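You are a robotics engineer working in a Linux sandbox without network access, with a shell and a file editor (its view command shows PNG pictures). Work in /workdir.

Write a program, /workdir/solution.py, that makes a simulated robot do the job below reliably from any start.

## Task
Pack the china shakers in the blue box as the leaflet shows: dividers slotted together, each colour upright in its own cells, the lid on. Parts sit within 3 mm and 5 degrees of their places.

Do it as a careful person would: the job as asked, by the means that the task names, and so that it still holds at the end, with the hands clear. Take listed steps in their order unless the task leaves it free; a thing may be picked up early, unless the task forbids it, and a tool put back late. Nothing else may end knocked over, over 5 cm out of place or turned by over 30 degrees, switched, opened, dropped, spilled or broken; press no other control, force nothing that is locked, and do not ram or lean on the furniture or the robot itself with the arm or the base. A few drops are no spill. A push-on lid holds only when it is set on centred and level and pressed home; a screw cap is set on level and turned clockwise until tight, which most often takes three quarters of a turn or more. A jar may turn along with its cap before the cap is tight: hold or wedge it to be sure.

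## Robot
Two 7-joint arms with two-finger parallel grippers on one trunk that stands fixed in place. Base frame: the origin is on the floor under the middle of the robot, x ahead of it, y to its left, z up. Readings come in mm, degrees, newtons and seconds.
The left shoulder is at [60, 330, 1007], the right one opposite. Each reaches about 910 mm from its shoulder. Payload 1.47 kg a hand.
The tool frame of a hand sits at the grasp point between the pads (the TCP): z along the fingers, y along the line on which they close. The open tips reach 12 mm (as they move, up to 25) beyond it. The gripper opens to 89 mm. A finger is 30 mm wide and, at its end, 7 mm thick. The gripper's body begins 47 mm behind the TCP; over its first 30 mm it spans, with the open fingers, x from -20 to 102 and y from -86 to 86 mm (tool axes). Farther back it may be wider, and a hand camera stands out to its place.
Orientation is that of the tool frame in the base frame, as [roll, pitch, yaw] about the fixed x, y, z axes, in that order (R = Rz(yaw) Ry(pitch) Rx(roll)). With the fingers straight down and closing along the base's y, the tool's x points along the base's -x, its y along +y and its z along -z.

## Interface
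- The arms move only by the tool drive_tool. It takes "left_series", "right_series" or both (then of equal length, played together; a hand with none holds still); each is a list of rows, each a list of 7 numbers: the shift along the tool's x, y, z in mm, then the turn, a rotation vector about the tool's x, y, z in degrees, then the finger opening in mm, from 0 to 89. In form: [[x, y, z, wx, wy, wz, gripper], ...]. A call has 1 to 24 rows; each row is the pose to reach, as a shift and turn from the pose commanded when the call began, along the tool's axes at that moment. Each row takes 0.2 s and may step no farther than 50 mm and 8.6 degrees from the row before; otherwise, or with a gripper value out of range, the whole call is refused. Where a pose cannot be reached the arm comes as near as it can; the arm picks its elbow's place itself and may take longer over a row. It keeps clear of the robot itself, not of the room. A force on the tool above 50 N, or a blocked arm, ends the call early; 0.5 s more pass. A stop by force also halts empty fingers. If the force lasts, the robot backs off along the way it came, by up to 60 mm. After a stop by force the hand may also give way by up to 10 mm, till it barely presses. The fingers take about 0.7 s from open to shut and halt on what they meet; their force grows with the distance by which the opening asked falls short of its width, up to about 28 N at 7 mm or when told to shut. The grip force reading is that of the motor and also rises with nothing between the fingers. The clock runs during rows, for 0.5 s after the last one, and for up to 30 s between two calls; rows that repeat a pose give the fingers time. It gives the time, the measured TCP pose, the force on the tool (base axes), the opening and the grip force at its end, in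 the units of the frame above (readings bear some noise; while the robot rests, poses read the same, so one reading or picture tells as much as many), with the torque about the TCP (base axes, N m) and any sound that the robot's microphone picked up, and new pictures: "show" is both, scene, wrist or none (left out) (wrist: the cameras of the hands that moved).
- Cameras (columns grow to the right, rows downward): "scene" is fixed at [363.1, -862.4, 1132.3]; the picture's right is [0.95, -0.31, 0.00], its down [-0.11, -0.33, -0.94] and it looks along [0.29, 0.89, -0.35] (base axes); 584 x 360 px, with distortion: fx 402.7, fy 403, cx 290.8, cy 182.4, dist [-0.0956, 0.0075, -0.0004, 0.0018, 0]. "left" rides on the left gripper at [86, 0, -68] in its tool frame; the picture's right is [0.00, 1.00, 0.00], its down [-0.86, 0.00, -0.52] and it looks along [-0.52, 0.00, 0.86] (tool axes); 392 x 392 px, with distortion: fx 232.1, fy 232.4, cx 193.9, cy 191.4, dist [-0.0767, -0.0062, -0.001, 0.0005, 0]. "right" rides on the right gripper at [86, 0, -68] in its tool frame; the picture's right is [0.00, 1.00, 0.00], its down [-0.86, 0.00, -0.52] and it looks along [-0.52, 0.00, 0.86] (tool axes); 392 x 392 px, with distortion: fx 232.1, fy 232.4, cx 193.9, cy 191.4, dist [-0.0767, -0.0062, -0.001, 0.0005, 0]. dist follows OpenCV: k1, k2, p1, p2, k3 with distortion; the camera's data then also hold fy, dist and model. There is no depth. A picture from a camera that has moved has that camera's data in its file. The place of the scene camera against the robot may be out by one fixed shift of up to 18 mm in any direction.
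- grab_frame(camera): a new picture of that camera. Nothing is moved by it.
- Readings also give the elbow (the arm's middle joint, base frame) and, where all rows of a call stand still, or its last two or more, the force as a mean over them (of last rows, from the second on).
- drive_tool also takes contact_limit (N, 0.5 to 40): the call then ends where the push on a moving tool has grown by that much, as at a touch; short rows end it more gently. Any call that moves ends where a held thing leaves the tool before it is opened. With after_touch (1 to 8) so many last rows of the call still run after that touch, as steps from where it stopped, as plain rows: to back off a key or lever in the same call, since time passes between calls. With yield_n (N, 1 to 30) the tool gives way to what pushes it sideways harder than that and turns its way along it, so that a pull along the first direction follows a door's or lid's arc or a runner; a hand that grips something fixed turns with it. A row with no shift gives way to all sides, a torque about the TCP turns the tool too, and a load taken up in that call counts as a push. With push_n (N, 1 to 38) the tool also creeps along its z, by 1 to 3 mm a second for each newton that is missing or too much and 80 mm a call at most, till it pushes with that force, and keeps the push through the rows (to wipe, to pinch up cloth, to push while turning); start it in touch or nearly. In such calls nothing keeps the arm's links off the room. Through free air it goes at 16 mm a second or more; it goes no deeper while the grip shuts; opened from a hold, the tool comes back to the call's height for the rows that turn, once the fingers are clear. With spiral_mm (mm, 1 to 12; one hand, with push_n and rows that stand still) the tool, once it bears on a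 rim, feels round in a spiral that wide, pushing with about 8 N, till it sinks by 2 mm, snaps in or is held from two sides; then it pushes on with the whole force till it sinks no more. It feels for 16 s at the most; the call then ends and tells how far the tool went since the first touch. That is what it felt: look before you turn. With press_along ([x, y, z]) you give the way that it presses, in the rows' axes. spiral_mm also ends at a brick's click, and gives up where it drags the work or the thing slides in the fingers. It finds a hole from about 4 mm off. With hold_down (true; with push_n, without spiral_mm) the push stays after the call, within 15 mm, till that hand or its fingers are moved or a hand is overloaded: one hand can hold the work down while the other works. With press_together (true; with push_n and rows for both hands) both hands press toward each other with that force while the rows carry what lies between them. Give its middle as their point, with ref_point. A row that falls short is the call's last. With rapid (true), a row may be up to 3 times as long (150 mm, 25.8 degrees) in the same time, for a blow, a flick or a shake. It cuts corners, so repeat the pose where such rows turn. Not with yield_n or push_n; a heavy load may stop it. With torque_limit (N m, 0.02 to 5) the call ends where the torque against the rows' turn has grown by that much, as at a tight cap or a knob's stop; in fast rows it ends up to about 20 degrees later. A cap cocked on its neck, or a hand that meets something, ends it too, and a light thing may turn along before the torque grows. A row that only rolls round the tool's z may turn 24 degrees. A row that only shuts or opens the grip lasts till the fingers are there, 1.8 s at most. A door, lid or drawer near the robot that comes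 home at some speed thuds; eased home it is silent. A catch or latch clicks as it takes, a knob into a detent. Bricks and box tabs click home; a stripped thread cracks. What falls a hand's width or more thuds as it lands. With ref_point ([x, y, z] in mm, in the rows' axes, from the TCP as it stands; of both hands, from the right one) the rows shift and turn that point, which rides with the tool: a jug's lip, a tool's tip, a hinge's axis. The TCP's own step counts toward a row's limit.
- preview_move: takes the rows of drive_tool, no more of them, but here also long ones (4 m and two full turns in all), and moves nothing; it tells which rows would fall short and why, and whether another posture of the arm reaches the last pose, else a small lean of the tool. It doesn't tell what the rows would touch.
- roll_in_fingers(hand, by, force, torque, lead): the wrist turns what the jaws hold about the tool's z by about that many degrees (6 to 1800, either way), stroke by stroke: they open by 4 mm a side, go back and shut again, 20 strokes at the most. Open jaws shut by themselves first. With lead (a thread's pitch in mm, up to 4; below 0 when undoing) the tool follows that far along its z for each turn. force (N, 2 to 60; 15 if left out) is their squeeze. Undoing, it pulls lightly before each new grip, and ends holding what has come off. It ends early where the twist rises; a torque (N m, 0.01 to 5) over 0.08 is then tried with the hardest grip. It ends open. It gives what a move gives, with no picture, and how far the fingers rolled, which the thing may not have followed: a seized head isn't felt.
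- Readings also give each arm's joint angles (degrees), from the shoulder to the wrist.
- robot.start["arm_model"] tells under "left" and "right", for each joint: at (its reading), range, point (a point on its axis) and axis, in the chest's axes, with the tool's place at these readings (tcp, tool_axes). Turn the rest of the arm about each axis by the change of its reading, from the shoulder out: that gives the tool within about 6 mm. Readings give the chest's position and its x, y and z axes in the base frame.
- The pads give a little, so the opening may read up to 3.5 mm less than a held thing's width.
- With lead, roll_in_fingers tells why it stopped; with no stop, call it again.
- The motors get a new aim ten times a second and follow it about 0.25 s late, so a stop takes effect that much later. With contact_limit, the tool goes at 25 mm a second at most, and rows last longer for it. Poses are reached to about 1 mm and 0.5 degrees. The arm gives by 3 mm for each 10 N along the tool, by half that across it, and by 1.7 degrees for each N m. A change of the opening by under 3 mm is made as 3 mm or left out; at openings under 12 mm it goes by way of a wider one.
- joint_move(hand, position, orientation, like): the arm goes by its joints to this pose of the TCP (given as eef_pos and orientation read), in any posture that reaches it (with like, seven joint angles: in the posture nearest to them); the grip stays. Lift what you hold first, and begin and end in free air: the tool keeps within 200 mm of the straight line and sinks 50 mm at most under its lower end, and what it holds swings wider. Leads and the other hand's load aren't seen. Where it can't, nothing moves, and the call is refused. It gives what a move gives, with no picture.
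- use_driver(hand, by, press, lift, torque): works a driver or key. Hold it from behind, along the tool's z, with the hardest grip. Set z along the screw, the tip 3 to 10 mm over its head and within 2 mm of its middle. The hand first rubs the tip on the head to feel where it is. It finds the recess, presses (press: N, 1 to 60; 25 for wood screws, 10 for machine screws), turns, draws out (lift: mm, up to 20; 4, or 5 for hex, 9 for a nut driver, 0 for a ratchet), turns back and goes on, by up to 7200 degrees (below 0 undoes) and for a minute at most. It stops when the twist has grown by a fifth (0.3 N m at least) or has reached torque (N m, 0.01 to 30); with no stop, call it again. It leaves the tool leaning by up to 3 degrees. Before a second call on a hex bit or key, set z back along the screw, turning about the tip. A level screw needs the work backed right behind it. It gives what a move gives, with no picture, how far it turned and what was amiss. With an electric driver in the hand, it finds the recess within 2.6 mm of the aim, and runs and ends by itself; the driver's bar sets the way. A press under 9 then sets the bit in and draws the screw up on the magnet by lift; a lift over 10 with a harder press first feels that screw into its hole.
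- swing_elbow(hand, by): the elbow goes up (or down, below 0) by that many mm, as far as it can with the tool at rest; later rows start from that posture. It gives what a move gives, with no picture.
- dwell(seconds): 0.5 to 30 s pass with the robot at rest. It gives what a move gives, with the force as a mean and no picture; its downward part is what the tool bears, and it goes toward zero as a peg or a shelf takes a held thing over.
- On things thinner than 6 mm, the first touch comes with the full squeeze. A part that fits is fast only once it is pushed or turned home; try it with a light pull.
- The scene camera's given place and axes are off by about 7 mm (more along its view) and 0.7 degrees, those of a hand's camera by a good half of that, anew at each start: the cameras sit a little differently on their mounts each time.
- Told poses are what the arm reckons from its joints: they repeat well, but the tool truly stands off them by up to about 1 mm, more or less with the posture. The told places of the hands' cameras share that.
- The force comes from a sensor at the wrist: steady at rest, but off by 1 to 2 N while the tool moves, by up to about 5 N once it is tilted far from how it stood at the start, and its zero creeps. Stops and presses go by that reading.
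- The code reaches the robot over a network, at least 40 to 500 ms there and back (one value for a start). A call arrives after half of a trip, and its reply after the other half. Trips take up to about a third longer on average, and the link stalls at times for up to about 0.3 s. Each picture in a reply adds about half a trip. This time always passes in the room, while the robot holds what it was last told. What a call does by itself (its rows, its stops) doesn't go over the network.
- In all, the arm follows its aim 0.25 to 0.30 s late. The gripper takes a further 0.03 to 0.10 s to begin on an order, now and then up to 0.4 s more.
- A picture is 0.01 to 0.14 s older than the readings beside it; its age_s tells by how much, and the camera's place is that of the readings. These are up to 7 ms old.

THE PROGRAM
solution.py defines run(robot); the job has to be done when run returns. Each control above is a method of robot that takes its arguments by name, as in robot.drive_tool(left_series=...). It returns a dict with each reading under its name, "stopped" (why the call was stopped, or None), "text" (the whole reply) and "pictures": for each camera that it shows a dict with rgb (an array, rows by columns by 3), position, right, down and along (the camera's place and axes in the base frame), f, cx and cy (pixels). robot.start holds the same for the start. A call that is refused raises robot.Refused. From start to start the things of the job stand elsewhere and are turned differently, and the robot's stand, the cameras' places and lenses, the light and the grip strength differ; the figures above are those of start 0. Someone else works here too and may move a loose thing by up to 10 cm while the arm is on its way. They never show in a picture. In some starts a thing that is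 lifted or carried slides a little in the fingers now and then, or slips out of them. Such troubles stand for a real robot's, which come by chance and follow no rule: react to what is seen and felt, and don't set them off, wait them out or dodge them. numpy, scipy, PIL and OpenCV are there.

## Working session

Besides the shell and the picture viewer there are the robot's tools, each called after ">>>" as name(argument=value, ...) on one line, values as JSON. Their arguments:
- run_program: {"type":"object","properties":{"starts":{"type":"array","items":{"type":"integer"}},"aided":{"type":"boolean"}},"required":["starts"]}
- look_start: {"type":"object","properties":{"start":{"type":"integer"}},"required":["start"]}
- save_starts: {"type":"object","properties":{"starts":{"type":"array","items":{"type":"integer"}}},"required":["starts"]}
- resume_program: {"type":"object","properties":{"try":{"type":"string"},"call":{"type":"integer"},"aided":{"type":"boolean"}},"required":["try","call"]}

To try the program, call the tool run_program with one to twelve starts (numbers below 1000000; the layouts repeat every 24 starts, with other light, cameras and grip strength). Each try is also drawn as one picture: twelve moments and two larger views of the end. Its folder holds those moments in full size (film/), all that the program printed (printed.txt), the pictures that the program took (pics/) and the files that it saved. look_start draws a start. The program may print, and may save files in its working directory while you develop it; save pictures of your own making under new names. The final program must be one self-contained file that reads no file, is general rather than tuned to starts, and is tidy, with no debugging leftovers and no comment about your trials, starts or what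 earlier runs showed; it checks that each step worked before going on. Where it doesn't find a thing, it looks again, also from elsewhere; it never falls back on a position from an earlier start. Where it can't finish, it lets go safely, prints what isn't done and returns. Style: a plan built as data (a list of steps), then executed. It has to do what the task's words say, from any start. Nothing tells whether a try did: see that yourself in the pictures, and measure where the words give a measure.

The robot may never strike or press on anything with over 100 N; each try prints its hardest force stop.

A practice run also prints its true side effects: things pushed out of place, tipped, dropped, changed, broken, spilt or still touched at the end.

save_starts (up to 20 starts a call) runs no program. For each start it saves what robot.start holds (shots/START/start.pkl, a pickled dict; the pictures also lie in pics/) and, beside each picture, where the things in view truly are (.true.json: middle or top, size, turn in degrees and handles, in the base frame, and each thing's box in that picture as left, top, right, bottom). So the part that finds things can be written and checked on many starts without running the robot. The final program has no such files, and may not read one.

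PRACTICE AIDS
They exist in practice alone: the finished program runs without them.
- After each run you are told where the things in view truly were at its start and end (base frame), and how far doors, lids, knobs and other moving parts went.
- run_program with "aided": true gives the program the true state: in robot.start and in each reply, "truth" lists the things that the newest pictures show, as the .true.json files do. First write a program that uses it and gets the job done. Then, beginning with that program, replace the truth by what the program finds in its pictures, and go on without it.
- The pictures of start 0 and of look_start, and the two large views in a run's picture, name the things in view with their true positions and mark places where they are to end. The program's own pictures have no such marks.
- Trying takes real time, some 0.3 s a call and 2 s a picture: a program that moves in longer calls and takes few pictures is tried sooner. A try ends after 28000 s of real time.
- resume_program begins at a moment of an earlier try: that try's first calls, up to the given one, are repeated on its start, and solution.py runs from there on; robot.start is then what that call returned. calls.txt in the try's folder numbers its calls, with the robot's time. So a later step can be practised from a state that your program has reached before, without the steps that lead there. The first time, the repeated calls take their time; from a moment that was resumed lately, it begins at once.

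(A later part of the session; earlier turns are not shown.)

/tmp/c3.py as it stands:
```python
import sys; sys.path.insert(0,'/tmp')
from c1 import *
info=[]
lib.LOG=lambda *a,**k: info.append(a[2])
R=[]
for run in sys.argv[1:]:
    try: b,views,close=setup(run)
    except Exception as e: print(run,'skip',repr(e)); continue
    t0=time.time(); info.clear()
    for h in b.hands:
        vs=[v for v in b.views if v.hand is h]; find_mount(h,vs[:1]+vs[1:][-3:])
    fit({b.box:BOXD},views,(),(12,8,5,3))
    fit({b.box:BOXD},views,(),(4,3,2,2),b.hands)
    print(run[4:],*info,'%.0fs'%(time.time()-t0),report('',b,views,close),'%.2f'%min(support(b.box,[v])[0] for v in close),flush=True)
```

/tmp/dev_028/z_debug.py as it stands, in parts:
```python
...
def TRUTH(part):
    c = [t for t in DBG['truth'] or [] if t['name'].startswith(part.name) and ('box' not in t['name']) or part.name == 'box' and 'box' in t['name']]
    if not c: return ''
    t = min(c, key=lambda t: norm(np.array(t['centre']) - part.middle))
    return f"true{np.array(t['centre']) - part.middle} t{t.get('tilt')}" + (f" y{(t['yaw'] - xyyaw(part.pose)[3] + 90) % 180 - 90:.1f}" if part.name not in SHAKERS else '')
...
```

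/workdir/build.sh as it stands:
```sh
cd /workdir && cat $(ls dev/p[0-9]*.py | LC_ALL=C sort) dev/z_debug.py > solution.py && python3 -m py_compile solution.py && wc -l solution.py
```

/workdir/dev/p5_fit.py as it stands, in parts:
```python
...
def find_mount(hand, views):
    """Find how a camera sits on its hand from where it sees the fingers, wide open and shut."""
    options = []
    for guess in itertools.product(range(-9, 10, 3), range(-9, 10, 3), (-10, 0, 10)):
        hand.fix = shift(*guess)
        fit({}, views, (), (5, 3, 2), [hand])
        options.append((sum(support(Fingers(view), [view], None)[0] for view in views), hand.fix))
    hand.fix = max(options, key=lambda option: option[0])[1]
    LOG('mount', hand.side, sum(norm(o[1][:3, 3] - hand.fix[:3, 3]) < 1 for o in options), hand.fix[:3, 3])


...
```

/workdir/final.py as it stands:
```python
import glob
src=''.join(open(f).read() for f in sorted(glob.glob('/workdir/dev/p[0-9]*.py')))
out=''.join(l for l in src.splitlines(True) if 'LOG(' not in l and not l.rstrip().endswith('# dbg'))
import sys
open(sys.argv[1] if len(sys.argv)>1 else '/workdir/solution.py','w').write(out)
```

```bash
cd /workdir; cat dev/p9x_job.py
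```

```text
# --------------------------------------------------------------------------
# Handling the parts
# --------------------------------------------------------------------------

def ease(hand, goal, step, force):
    """Go gently to a pose; tells whether something was touched on the way."""
    stopped = hand.drive(hand.route([goal], step), contact_limit=force)
    if stopped or apart(hand.pose, goal)[0] > 1.3: LOG('ease', stopped and stopped[11:].replace('the force on the tool', 'F')[:40], (hand.pose[:3, 3] - goal[:3, 3]), round(apart(hand.pose, goal)[1], 1), 'F', hand.force, 'gap', hand.gap)
    return bool(stopped)


def holds(hand):
    return hand.gap > 1.5


def expect(bench, part, views, least=0.35):
    """Check that the part is where it is thought to be, as far as the pictures show that place."""
    share, count = support(part, views, bench.standing)
    LOG('see', part.name, part.middle, round(part.tilt), round(share, 2), count, TRUTH(part), view=views[-1] if views else None)
    if share < least and count > 25:
        raise Trouble(f'the {part.name} is not where it should be')


def inspect(bench, hand, part):
    """Measure a part closely from several sides, and the box too if the part is in it."""
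    views = bench.look_at(hand, part.middle, (-90, 0, 90), 180 + part.shape.radius)
    boxed = part.name != 'lid' and bench.in_box(part)
    if boxed and views:
        bench.measure_box(views)
    if boxed and part.name in DIVIDERS:
        between_walls = doubt((0.2, 10, 10), (0.4, 10, 10), part.pose[:3, :3])
        locate(part, between_walls, views, bench.standing, (6, 4, 2))
    else:
        locate(part, LOOSE, views, bench.standing, (6, 4, 2))
        bench.refine(part, views)
    expect(bench, part, views, 0.45)


def glance(bench, hand, shaker):
    """Measure an upright shaker by one picture."""
    views = [hand.look()]
    if bench.in_box(shaker):
        bench.measure_box(views)
    locate(shaker, AT_REST, views, bench.standing)
    expect(bench, shaker, views)
    return views


def check_grip(hand, knocked=False):
    """Take a picture, and find from it how the load has slid or swung between the fingers."""
    view, part = hand.look(), hand.load
    if not holds(hand):
        raise Trouble(f'the {part.name} has slipped from the fingers')
    play, first = HANDLING[part.name].play, hand.pose @ hand.first_grip
    across, pinch_point = hand.pose[:3, 1], apply(hand.pose, PINCH * UP)
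    along = unit(np.cross(across, UP))
    axes = np.array([along, across, np.cross(along, across)]).T
    options = []
    for slide, swing in itertools.product(range(0, 16, 3), np.arange(-3, 4) * (5 if part.name in SHAKERS else 2.5)):
        guess = part.at(about(pinch_point, turn(*swing * across)) @ drawn_up(first, -slide))
        freedom = doubt((play, 0.4, 1.5), (play / 2, play, play / 2), axes, pinch_point - guess.middle)
        fit({guess: freedom}, [view], (), (6, 3, 2))
        distance, angle = norm(guess.middle - part.middle), abs(turn_of(guess.pose @ inv(part.pose)) @ across)
        unlikely = 0.006 * distance + (0.005 if knocked else 0.07 if part.name in DIVIDERS else 0.02) * angle
        options.append((even_support(guess, view) - unlikely, guess.pose))
    merit, pose = max(options, key=lambda option: option[0])
    if merit > 0.35:
        part.pose, hand.grip = pose, inv(hand.pose) @ pose
    change = hand.grip @ inv(hand.first_grip)  # dbg
    LOG('grip', part.name, apply(change, PINCH * UP) - PINCH * UP, turn_of(change), round(merit, 2), TRUTH(part), view=view)
    return view


def clasp(bench, move):
    """Come down on a part, watching it, and shut the fingers; gives the part's pose between them.
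    Till that has worked it counts as a mishap, so that another grasp is chosen the next time."""
    hand, part, grasp = move.hand, move.part, move.grasp
    views = []

    def tool(height):
        return hand.eased(raised(pick_pose(hand, part, grasp, move.approach), height), HANDLING[part.name].pivot)

    def watch():
        if part.name in SHAKERS and part.tilt < 7 and not views:
            return views.extend(glance(bench, hand, part))
        views.append(hand.look())
        if part is bench.box:
            bench.measure_box(views[-1:])
        else:
            fit({part: MEASURED}, views, bench.standing, (3, 2))
        expect(bench, part, views[-1:])

    LOG('clasp', hand.side, part.name, part.middle, round(part.tilt), 'lean', lean_of(tool(0)), 'spin', round(hand.spin(tool(0))), 'cost', round(move.cost, 1), hand.reply['t'])
    bench.mishaps.append(tool(0))
    hand.order = grasp.opening
    bench.travel(hand, tool(60))
    for height, step in ((30, 6), (0, 4)):
        watch()
        if ease(hand, tool(height), step, 5):
            raise Trouble(f'something is in the way over the {part.name}')
    watch()
    if apart(hand.pose, tool(0))[0] > 1.5:
        ease(hand, tool(0), 2, 5)
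    error = inv(hand.pose) @ part.pose @ turn(z=move.approach.turn) @ grasp.pose
    hand.open_to(0)
    LOG('shut', hand.gap, round(grasp.width, 1), error[:3, 3], turn_of(error), 'F', hand.force)
    if not holds(hand) or abs(hand.gap - grasp.width) > 6:
        hand.open_to(grasp.opening)
        raise Trouble(f'the fingers did not shut on the {part.name} as they should')
    bench.mishaps.pop()
    return shift(error[0, 3], 0, error[2, 3]) @ turn(y=turn_of(error)[1]) @ inv(grasp.pose)


def take(bench, move):
    """Lift a part; tells whether it came.  If it slips at once, or brings the box along, it is left where it was."""
    hand, part = move.hand, move.part
    hand.grip = hand.first_grip = clasp(bench, move)
    start, width = hand.pose, hand.gap
    hand.load, hand.origin, part.packed = part, start @ hand.grip, None
    stopped = hand.drive(hand.route([hand.eased(drawn_up(start, 14))], 3.5))
    if not stopped and holds(hand):
        view = check_grip(hand)
        free = part.name in SHAKERS or not bench.in_box(part) or bench.measure_box([view])
        if free and hand.gap > width - 2.5 and apart(hand.grip, hand.first_grip)[0] < 8:
            low = bench.inland(hand) if part.name in SHAKERS else hand.pose
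            LOG('inland', hand.pose[:2, 3], low[:2, 3])
            hand.move(low, bench.aloft(hand, low), step=14)
            return True
    LOG('SLIP', stopped, hand.gap)
    if holds(hand):
        ease(hand, start, 1.5, 3)
    let_go(hand, move.grasp.opening)
    part.pose = hand.origin
    return False


def let_go(hand, gap=None):
    """Open the fingers and draw them up clear of the part."""
    if hand.load:
        hand.load.pose = hand.pose @ hand.grip
    hand.open_to(gap or release_gap(hand.gap))
    hand.load = None
    hand.move(hand.eased(raised(hand.pose, 20)), hand.eased(raised(hand.pose, 50)), step=10)


def set_down(bench, hand, goal):
    """Set the load down by touch, in about this pose; tells whether it found a footing there."""
    def tool(height):
        return hand.eased(drawn_up(goal @ inv(hand.grip), height))

    bench.travel(hand, tool(40))
    check_grip(hand)
    touched = ease(hand, tool(18), 5, 4) or ease(hand, tool(-14), 1.5, 3)
    if not holds(hand):
        raise Trouble(f'the {hand.load.name} has slipped from the fingers')
    if not touched or (hand.pose @ hand.grip)[2, 3] > goal[2, 3] + (22 if hand.load.name in SHAKERS else 9):
        return False
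    let_go(hand)
    return True


def relay(bench, part, keep_out=()):
    """Move a shaker to where it is easier to take, upright if it can be; tells whether there is a way."""
    if part.tilt > 7:
        inspect(bench, bench.nearest_hand(part.middle), part)
    move = relay_move(bench, part, keep_out)
    LOG('relay', part.name, move.hand and (move.goal[:3, 3], round(angle_between(move.goal[:3, 2], UP))))
    if move.hand and take(bench, move):
        if not set_down(bench, move.hand, move.goal):
            bench.mishaps.append(move.goal @ move.grasp.pose)
            raise Trouble(f'the {part.name} shaker found no footing')
        if part.tilt < 25:
            part.pose = shift(*part.pose[:2, 3], TABLE + BOARD * (bench.board_depth(part.middle) > 0))
            glance(bench, move.hand, part)
    return bool(move.hand)


def slide_box(bench, way):
    """Lead the box over the table by its collar."""
    move = sliding_move(bench, way)
    if not move.hand:
        raise Trouble('the box cannot be taken by its collar')
    hand = move.hand
    clasp(bench, move)
    tool = inv(bench.box.pose) @ hand.pose
    start = hand.pose
    hand.drive(hand.way(start, way[0] @ tool, 3) + [pose @ tool for pose in way[1:] + way[-1:]], contact_limit=15)
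    LOG('slid', hand.reply['stopped'], hand.force, xyyaw(way[0]), xyyaw(way[-1]))
    bench.place_box(shift(z=start[2, 3] - hand.pose[2, 3]) @ hand.pose @ inv(tool))
    let_go(hand)
    bench.find_box(hand)


def prepare(bench, steps):
    """Stand up the shakers that might fall or are in the way, and slide the box to where the arms work well."""
    stuck, moved, slides = [], [], 0
    for _ in range(4 * len(SHAKERS)):
        way, in_way = box_way(bench, steps, stuck)
        LOG('box_way', xyyaw(bench.box.pose), way and xyyaw(way[-1]), [thing.name for thing in in_way])
        shakers = [part for part in bench.loose(*SHAKERS)
                   if (part in in_way or bench.unsteady(part)) and part not in stuck]
        if shakers:
            part = min(shakers, key=lambda part: (part.tilt > 7, part.tilt > 50, bench.table.top.depth(part.middle)))
            moved.append(part)
            if moved.count(part) > 4 or not relay(bench, part, [bench.box.at(pose) for pose in way[::6] + way[-1:]]):
                stuck.append(part)
        elif way and slides < 3:
            slide_box(bench, way)
            stuck, slides = [], slides + 1
        else:
            return


def line_up(bench, hand, seat):
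    """Bring the load over its seat, till a picture shows it there; tells whether nothing came in between."""
    height = HANDLING[hand.load.name].hover
    for _ in range(4):
        goal = raised(bench.box.pose @ seat, height) @ inv(hand.grip)
        touched = ease(hand, hand.eased(goal), 5, 4)
        if not bench.measure_box([check_grip(hand, touched)]) or touched:
            return False
        miss = inv(raised(bench.box.pose @ seat, height)) @ hand.load.pose
        LOG('miss', miss[:3, 3], turn_of(miss), PLACE(hand.load))
        if norm(miss[:2, 3]) < 0.7 and norm(turn_of(miss)) < 1:
            break
    return True


def withdraw(bench, hand):
    """Draw the load up a little.  If the box comes along, the load is wedged in it and is left there."""
    start, part = hand.pose, hand.load
    ease(hand, raised(start, 12), 2, 10)
    if not bench.measure_box([hand.look()]):
        ease(hand, start, 1.5, 3)
        let_go(hand)
        raise Trouble(f'the {part.name} is wedged in the box')


def lower(bench, hand, seat):
    """Let the load down into its seat, and press it home; tells whether it got there."""
    handling = HANDLING[hand.load.name]
    start = hand.pose
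    height = (inv(bench.box.pose @ seat) @ start @ hand.grip)[2, 3]

    def down_to(level, step, force):
        ease(hand, raised(start, level - height), step, force)
        return height + hand.pose[2, 3] - start[2, 3]

    if down_to(handling.depth - 10, 1.2, 4) > handling.depth - 6:
        return False
    left = down_to(6, 3, 6)
    if left < 8:
        left = down_to(-10, 1.2, 3)
    LOG('touched', round(left, 2))
    if handling.press and left < 0.7 * handling.depth:
        left = down_to(-4 - handling.press, 1.5, handling.press)
        LOG('pressed', round(left, 2), hand.force, hand.reply[hand.side + '_wrist_torque'])
        if left >= 6:
            withdraw(bench, hand)
    return left < 6


def misfit(bench, part, place):
    """How far a part is from a place in the box: 1 is as far as it may be."""
    seat = part.at(bench.box.pose @ place)
    turned = min(apart(seat.pose @ turn(z=angle), part.pose)[1] for angle in HALVES)
    error = (part.middle - seat.middle) / (HANDLING[part.name].tolerance, HANDLING[part.name].tolerance, 3)
    return max(norm(error), (part.tilt if part.name in SHAKERS else turned) / 3)


def insert(bench, hand, place):
    """Bring the load to its place in the box and leave it there."""
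    part, knocked = hand.load, False
    for offset in ((0, 0), (0, 0), (1.5, 0), (-1.5, 0), (0, 1.5), (0, -1.5), (3, 0), (-3, 0)):
        _, seat = best_seat(bench, hand, part, Grasp(inv(hand.grip), hand.gap, 0, 0), place)
        if seat is None:
            raise Trouble(f'the {part.name} cannot be brought to its place as it is held')
        seat = seat @ shift(*offset)
        hover = bench.aloft(hand, bench.box.pose @ seat @ inv(hand.grip))
        LOG('insert', part.name, offset, 'lean', lean_of(hover), 'spin', round(hand.spin(hover)), 'slack', round(hand.slack(hover)))
        bench.travel(hand, hover)
        if not bench.measure_box([check_grip(hand, knocked)]):
            bench.find_box(hand)
        elif line_up(bench, hand, seat) and lower(bench, hand, seat):
            let_go(hand)
            part.pose = bench.box.pose @ seat
            (glance if part.name in SHAKERS else inspect)(bench, hand, part)
            miss = inv(bench.box.pose @ seat) @ part.pose  # dbg
            LOG('PLACED', part.name, miss[:3, 3], turn_of(miss), round(misfit(bench, part, place), 1), PLACE(part), hand.reply['t'])
            return
        else:
            knocked = True
    raise Trouble(f'the {part.name} does not go into its place')


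def fetch(bench, steps):
    """Get the part for the first of the steps into a hand, and give that hand."""
    _, name, place = steps[0]
    for _ in range(6):
        parts = [part for part in bench.loose(name) if bench.in_box(part)] or bench.loose(name)
        if not parts:
            raise Trouble(f'no {name} is to be seen')
        move = packing_move(bench, parts, place)
        if name in SHAKERS and (not move.hand or move.part.tilt > 7):
            if any(relay(bench, part) for part in sorted(parts, key=lambda part: part.tilt)):
                continue
            move = packing_move(bench, parts, place)
            if not move.hand:
                raise Trouble(f'no {name} shaker can be got at')
        if not move.hand:
            prepare(bench, steps)
            continue
        if name not in SHAKERS:
            inspect(bench, move.hand, move.part)
            move = packing_move(bench, [move.part], place)
        if move.hand and take(bench, move):
            return move.hand
    raise Trouble(f'no {name} can be brought to its place')


def put_back(bench, hand):
    """Free a hand: a shaker is stood at a free spot, anything else goes back to where it was taken.
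    Where that cannot be done, the load is let down onto what is under it."""
    part = hand.load
    goals = [hand.origin @ shift(y=aside) for aside in (0, 0.8, -0.8, 1.8, -1.8)]
    if part.name in SHAKERS:
        poses, costs = spot_poses(part, *free_spots(bench, part, [], 35), (0, -9, 9, 95, -95))
        _, goal = best_set_down(bench, hand, part, Grasp(inv(hand.grip), hand.gap, 0, 0), poses, costs)
        goals = goals[:1] if goal is None else [goal, goals[0]]
    try:
        if any(set_down(bench, hand, goal) for goal in goals):
            return
    except Trouble:
        if not (hand.load and holds(hand)):
            raise
    ease(hand, raised(hand.pose, TABLE - 5 - bench.bulk(hand, hand.pose)[:, 2].min()), 2, 3)
    let_go(hand)


def recover(bench):
    """Get clear of whatever went wrong, with empty hands."""
    hand = bench.active
    if hand:
        hand.open_to(hand.order)
        if hand.load and not holds(hand):
            bench.things.remove(hand.load)
            hand.load = None
        hand.drive(hand.route([bench.aloft(hand, hand.pose)], 12))
        if hand.load:
            put_back(bench, hand)


def check_shakers(bench):
    """Look into the box from all sides; tells whether each shaker still stands in its place."""
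    hand = bench.nearest_hand(bench.box.middle)
    views = bench.look_at(hand, bench.box.middle, (-90, 0, 90), 250)
    if not (views and bench.measure_box(views)):
        raise Trouble('the box is no longer where it was')
    for part in bench.all(*SHAKERS):
        step, part.packed = part.packed, None
        locate(part, AT_REST, views, bench.standing)
        expect(bench, part, views)
        LOG('check', part.name, round(misfit(bench, part, step.place), 2), PLACE(part))
        if misfit(bench, part, step.place) < 1.2:
            part.packed = step
    return not bench.loose(*SHAKERS)


# --------------------------------------------------------------------------
# The job
# --------------------------------------------------------------------------

# A step of the leaflet, the part that it adds, and that part's place in the box.
Step = namedtuple('Step', 'number part place')

ROWS = (('red', 'red', 'yellow', 'yellow'),
        ('blue', 'blue', 'green', 'green'),
        ('white', 'white', 'black', 'black'))
PLAN = [*(Step(2, 'long divider', shift(0, y * PITCH, FLOOR)) for y in (0.5, -0.5)),
        *(Step(3, 'short divider', shift(x * PITCH, 0, FLOOR) @ turn(z=90)) for x in (-1, 0, 1)),
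        *(Step(4 + row, colour, shift((column - 1.5) * PITCH, (1 - row) * PITCH, FLOOR))
          for row, colours in enumerate(ROWS) for column, colour in enumerate(colours)),
        Step(7, 'lid', shift(z=LEDGE))]
MAX_ROUNDS, MAX_FAILURES = 70, 6


def turn_to_come(bench, step):
    """The leaflet's order; within a step, parts far from the table's edge go first and so clear a way for the rest."""
    ranks = [-1 if bench.in_box(part) else bench.exposure(part.middle) for part in bench.loose(step.part)]
    return step.number, min(ranks, default=np.inf)


def steps_left(bench):
    """Tick off the steps whose part is in its place, and give the others in their order."""
    def open_steps():
        return [step for step in PLAN if not any(thing.packed is step for thing in bench.things)]

    for step in open_steps():
        for part in bench.loose(step.part):
            if misfit(bench, part, step.place) < 1:
                part.packed = step
                break
    return sorted(open_steps(), key=lambda step: turn_to_come(bench, step))


def do_next_step(bench, steps):
    step = steps[0]
    if len(steps) == len(PLAN):
        prepare(bench, steps)
    if step.part != 'lid' or any(map(bench.in_box, bench.all('lid'))) or check_shakers(bench):
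        insert(bench, fetch(bench, steps), step.place)


def get_ready(bench):
    for hand in sorted(bench.hands, key=lambda hand: abs(hand.pose[1, 3])):
        hand.order = 0.0
        hand.repose(hand.rest)
        hand.open_to(0)


def start_over(bench, begun):
    recover(bench)
    bench.take_stock(begun)


def stand_clear(bench):
    recover(bench)
    bench.use(None)


def run(robot):
    """Work through the plan.  After any trouble the hands get clear and everything is found anew."""
    def attempt(action, *arguments):
        try:
            action(bench, *arguments)
        except Exception as trouble:  # besides Trouble: a refused call, or a fit that breaks down
            LOG('TROUBLE', trouble)
            print(f'Setback: {trouble}.')
            failures[len(steps)] += 1
            return False
        return True

    bench, steps, begun, failures, sure = Bench(robot), PLAN, [], Counter(), False
    attempt(get_ready)
    for _ in range(MAX_ROUNDS):
        sure = sure or attempt(start_over, begun)
        if sure:
            steps = steps_left(bench)
        if not steps or failures[len(steps)] > MAX_FAILURES:
            break
        if sure:
            begun = steps[:1]
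            sure = attempt(do_next_step, steps)
    if not attempt(stand_clear):
        attempt(stand_clear)
    print('Not done: ' + ', '.join(step.part for step in steps) if steps else 'The box is packed and closed.')
```

```bash
cd /workdir; export OMP_NUM_THREADS=1 OPENBLAS_NUM_THREADS=1; sed -i 's/range(-9, 10, 3), range(-9, 10, 3), (-10, 0, 10))/range(-9, 10, 3), range(-9, 10, 3), (-14, -5, 5, 14))/' dev/p5_fit.py; grep -n "itertools.product(range(-9" dev/p5_fit.py; cat /tmp/c1.py; ls runs | grep -E "^02[678]"
```

```text
228:    for guess in itertools.product(range(-9, 10, 3), range(-9, 10, 3), (-14, -5, 5, 14)):
import os,sys,re; sys.path.insert(0,'/workdir')
import lib
from lib import *
def setup(run):
    f=f'/tmp/cs_{run}.pkl'
    P=pics_of(run); z=[(camera_pose(json.load(open(p)))@inv(MOUNT))[2,3] for p in P[:40]]
    n=next(k for k,x in enumerate(z) if abs(x-1030)>4)
    b=replay(run,n)
    if os.path.exists(f): b.things=[Thing('box',pickle.load(open(f,'rb')))]
    else:
        b.confirm(box_guesses(b.plan_view(4.0)), ON_TABLE, (10, 6, 3, 2), 0.25); pickle.dump(b.box.pose,open(f,'wb'))
    close=[]
    for p in P[n:n+6]:
        h=b.hands['right' in p.split('/')[-1]]; h.gap=0.0; v=View(h,picture(p))
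        if norm(v.project(b.box.middle)-(194,145))>45: break
        close.append(v)
    b.views+=close
    views=[v for v in b.views if v.gap>88 or norm(v.eye-b.box.middle)<450 or v in close]
    b.box.pose=raised(b.box.pose,TABLE-b.box.pose[2,3])
    return b,views,close
def fsup(v):
    f=trace(Thing('fingers',v.tool,finger_marks(v.gap)),v,None,2)
    return np.minimum(misses(f,1.8)[1]/0.4,1).mean()
def report(tag,b,views,close):
    out=tag+' '
    for h in b.hands:
        vs=[v for v in views if v.hand is h]; cs=[v for v in close if v.hand is h]
        out+=f"{h.side[0]} {np.r_[h.offset,h.fix[:3,3],turn_of(h.fix)].round(1)} box {np.mean([support(b.box,[v])[0] for v in cs] or [0]):.2f} shut {np.mean([fsup(v) for v in vs if v.gap<5] or [0]):.2f} open {fsup(vs[0]):.2f} | "
    return ' '.join(out.split())
def state(b): return np.array([np.r_[h.offset,h.fix[:3,3],turn_of(h.fix)] for h in b.hands])
BOXD=doubt((20, 20, 0.01), (0.1, 0.1, 10))
if __name__=='__main__':
  for run in sys.argv[1:]:
    try: b,views,close=setup(run)
    except Exception as e: print(run,'skip',repr(e)); continue
    p0=b.box.pose
    fit({b.box:BOXD},views,(),(12,8,5,3,2),b.hands); A=state(b); ra=report('old',b,views,close)
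    b.box.pose=p0; t0=time.time()
    for h in b.hands:
        h.offset=np.zeros(3); vs=[v for v in views if v.hand is h and v.gap<1][-3:]
        def merit(fix):
            h.fix=fix
            return sum(fsup(v) for v in vs)
        h.fix=max((shift(x,y) for x,y in itertools.product(range(-11,12),repeat=2)),key=merit)
    init=[h.fix[:2,3].tolist() for h in b.hands]
    fit({b.box:BOXD},views,(),(12,8,5,3,2),b.hands); B=state(b); rb=report('new',b,views,close)
    d=np.abs(A-B).max()
    print(run,len(close),'diff %.1f'%d,init,'%.0fs'%(time.time()-t0)); print('   ',ra)
    if d>.3: print('   ',rb)
    sys.stdout.flush()
026_start84
027_start100
027_start101
027_start103
027_start104
027_start105
027_start106
027_start107
027_start109
027_start111
027_start84
027_start97
027_start98
028_start113
028_start114
028_start115
028_start118
028_start119
028_start120
028_start123
028_start126
028_start134
028_start140
028_start141
```

```bash
cd /workdir; export OMP_NUM_THREADS=1 OPENBLAS_NUM_THREADS=1; sh build.sh; (timeout 560 python3 /tmp/c3.py 027_start111 028_start126 028_start141 027_start84 028_start113 028_start114 > /tmp/o1.txt 2>&1 &) ; timeout 560 python3 /tmp/c3.py 028_start115 028_start118 028_start119 028_start120 028_start123 028_start134 > /tmp/o2.txt 2>&1; sleep 5; cat /tmp/o1.txt /tmp/o2.txt
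```

```text
2332 solution.py
start111 5 11 21s l [-0.5 0.4 0.6 1.8 -0.6 13.4 0.2 0.3 -0.5] box 0.88 shut 0.99 open 0.98 | r [ 0.5 -0.4 -0.2 -4.4 -1.7 1.4 0.2 0.1 -0.3] box 0.95 shut 0.98 open 1.00 | 0.85
start126 6 16 21s l [ 0.4 -0.6 0. -8.4 -1. -3.9 0.1 -0.1 -0.2] box 0.94 shut 0.95 open 0.85 | r [-0.4 0.6 0.6 -3. -0.4 -5.7 -0.1 0.3 0.1] box 0.96 shut 0.99 open 0.99 | 0.90
start141 13 12 20s l [ 0.2 0.5 0.3 5.2 2.7 0.8 -0.3 0.6 0.2] box 0.93 shut 0.95 open 0.94 | r [-0.2 -0.5 0.1 -1.9 1. 7.5 0.1 0.4 0.5] box 0.92 shut 0.95 open 1.00 | 0.88
start84 11 15 19s l [ 0.8 -0.4 1. 5. 3.4 -2.1 -0.6 0.5 0.2] box 0.94 shut 0.98 open 0.90 | r [-0.8 0.4 0.1 -1.1 1.6 1.6 0.1 0.3 0.1] box 0.95 shut 0.99 open 0.98 | 0.89
start113 10 15 20s l [-1. -0.2 0.1 -0.7 -3. -1.5 0.1 0.2 -0.3] box 0.91 shut 0.98 open 0.96 | r [ 1. 0.2 0.5 -1.3 -0. 2.9 -0. 0.1 -0.1] box 0.90 shut 1.00 open 1.00 | 0.83
start114 14 18 20s l [-0.6 -0.1 0.2 1.2 -2.9 -2. -0.2 0.2 0.3] box 0.90 shut 0.98 open 0.98 | r [ 0.6 0.1 0.1 -4.1 -1. -0.1 -0.2 0.3 -0.2] box 0.94 shut 0.98 open 0.99 | 0.84
start115 11 15 22s l [ 0.6 0.2 0.7 -0.1 1.6 -0.3 -0.2 0.2 -0.1] box 0.94 shut 0.98 open 0.90 | r [-0.6 -0.2 0.5 -1.6 2.4 3.8 -0.4 0.1 0.1] box 0.96 shut 0.96 open 1.00 | 0.89
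start118 12 12 22s l [-0.4 -1.3 0.2 1.7 0.9 -2.3 0.3 0.6 -0.6] box 0.99 shut 0.98 open 0.87 | r [ 0.4 1.3 -0. 3.3 -1.3 5. 0.2 -0.2 -0. ] box 0.97 shut 0.96 open 0.93 | 0.91
start119 9 15 20s l [ 0.8 -0.3 0.2 4.2 -0. 6.1 0.1 0.4 -0. ] box 0.93 shut 0.96 open 0.96 | r [-0.8 0.3 0.6 5. 3.4 8.4 0.1 0.1 -0.1] box 0.91 shut 0.91 open 1.00 | 0.89
start120 10 14 19s l [-0.4 0.3 0.3 0.4 -1.1 1. 0.2 -0.3 0.3] box 0.89 shut 0.99 open 0.99 | r [ 0.4 -0.3 0.5 1.3 0.5 4.3 0.2 0.2 0.3] box 0.96 shut 1.00 open 1.00 | 0.85
start123 13 15 21s l [ 0.6 -1.1 1.2 3. 2. -4.9 0.1 0.2 0.2] box 0.95 shut 0.98 open 0.99 | r [-0.6 1.1 0.3 1.5 -2.8 1.8 0.2 0.5 0.2] box 0.95 shut 0.98 open 0.99 | 0.90
start134 12 9 20s l [ 0.7 -0.4 -0. -2.1 2.4 5.5 -0. 0. -0.1] box 0.94 shut 0.96 open 0.99 | r [-0.7 0.4 -0.3 3.6 -3.2 2. -0.7 0.5 -0.1] box 0.94 shut 0.98 open 1.00 | 0.90
```

```bash
cd /workdir; python3 final.py; python3 unused.py solution.py; grep -c "LOG\|dbg\|DBG\|TRUTH\|truth" solution.py; awk 'length>120' solution.py | wc -l; python3 -m py_compile solution.py && wc -l solution.py; cp solution.py /tmp/final_029.py; rm -rf /tmp/dev_029; cp -r dev /tmp/dev_029
```

```text
def run
undefined set()
0
0
2246 solution.py
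```

>>> look_start(start=160)

```text
start 160: the simulator could not run this start; take another
```

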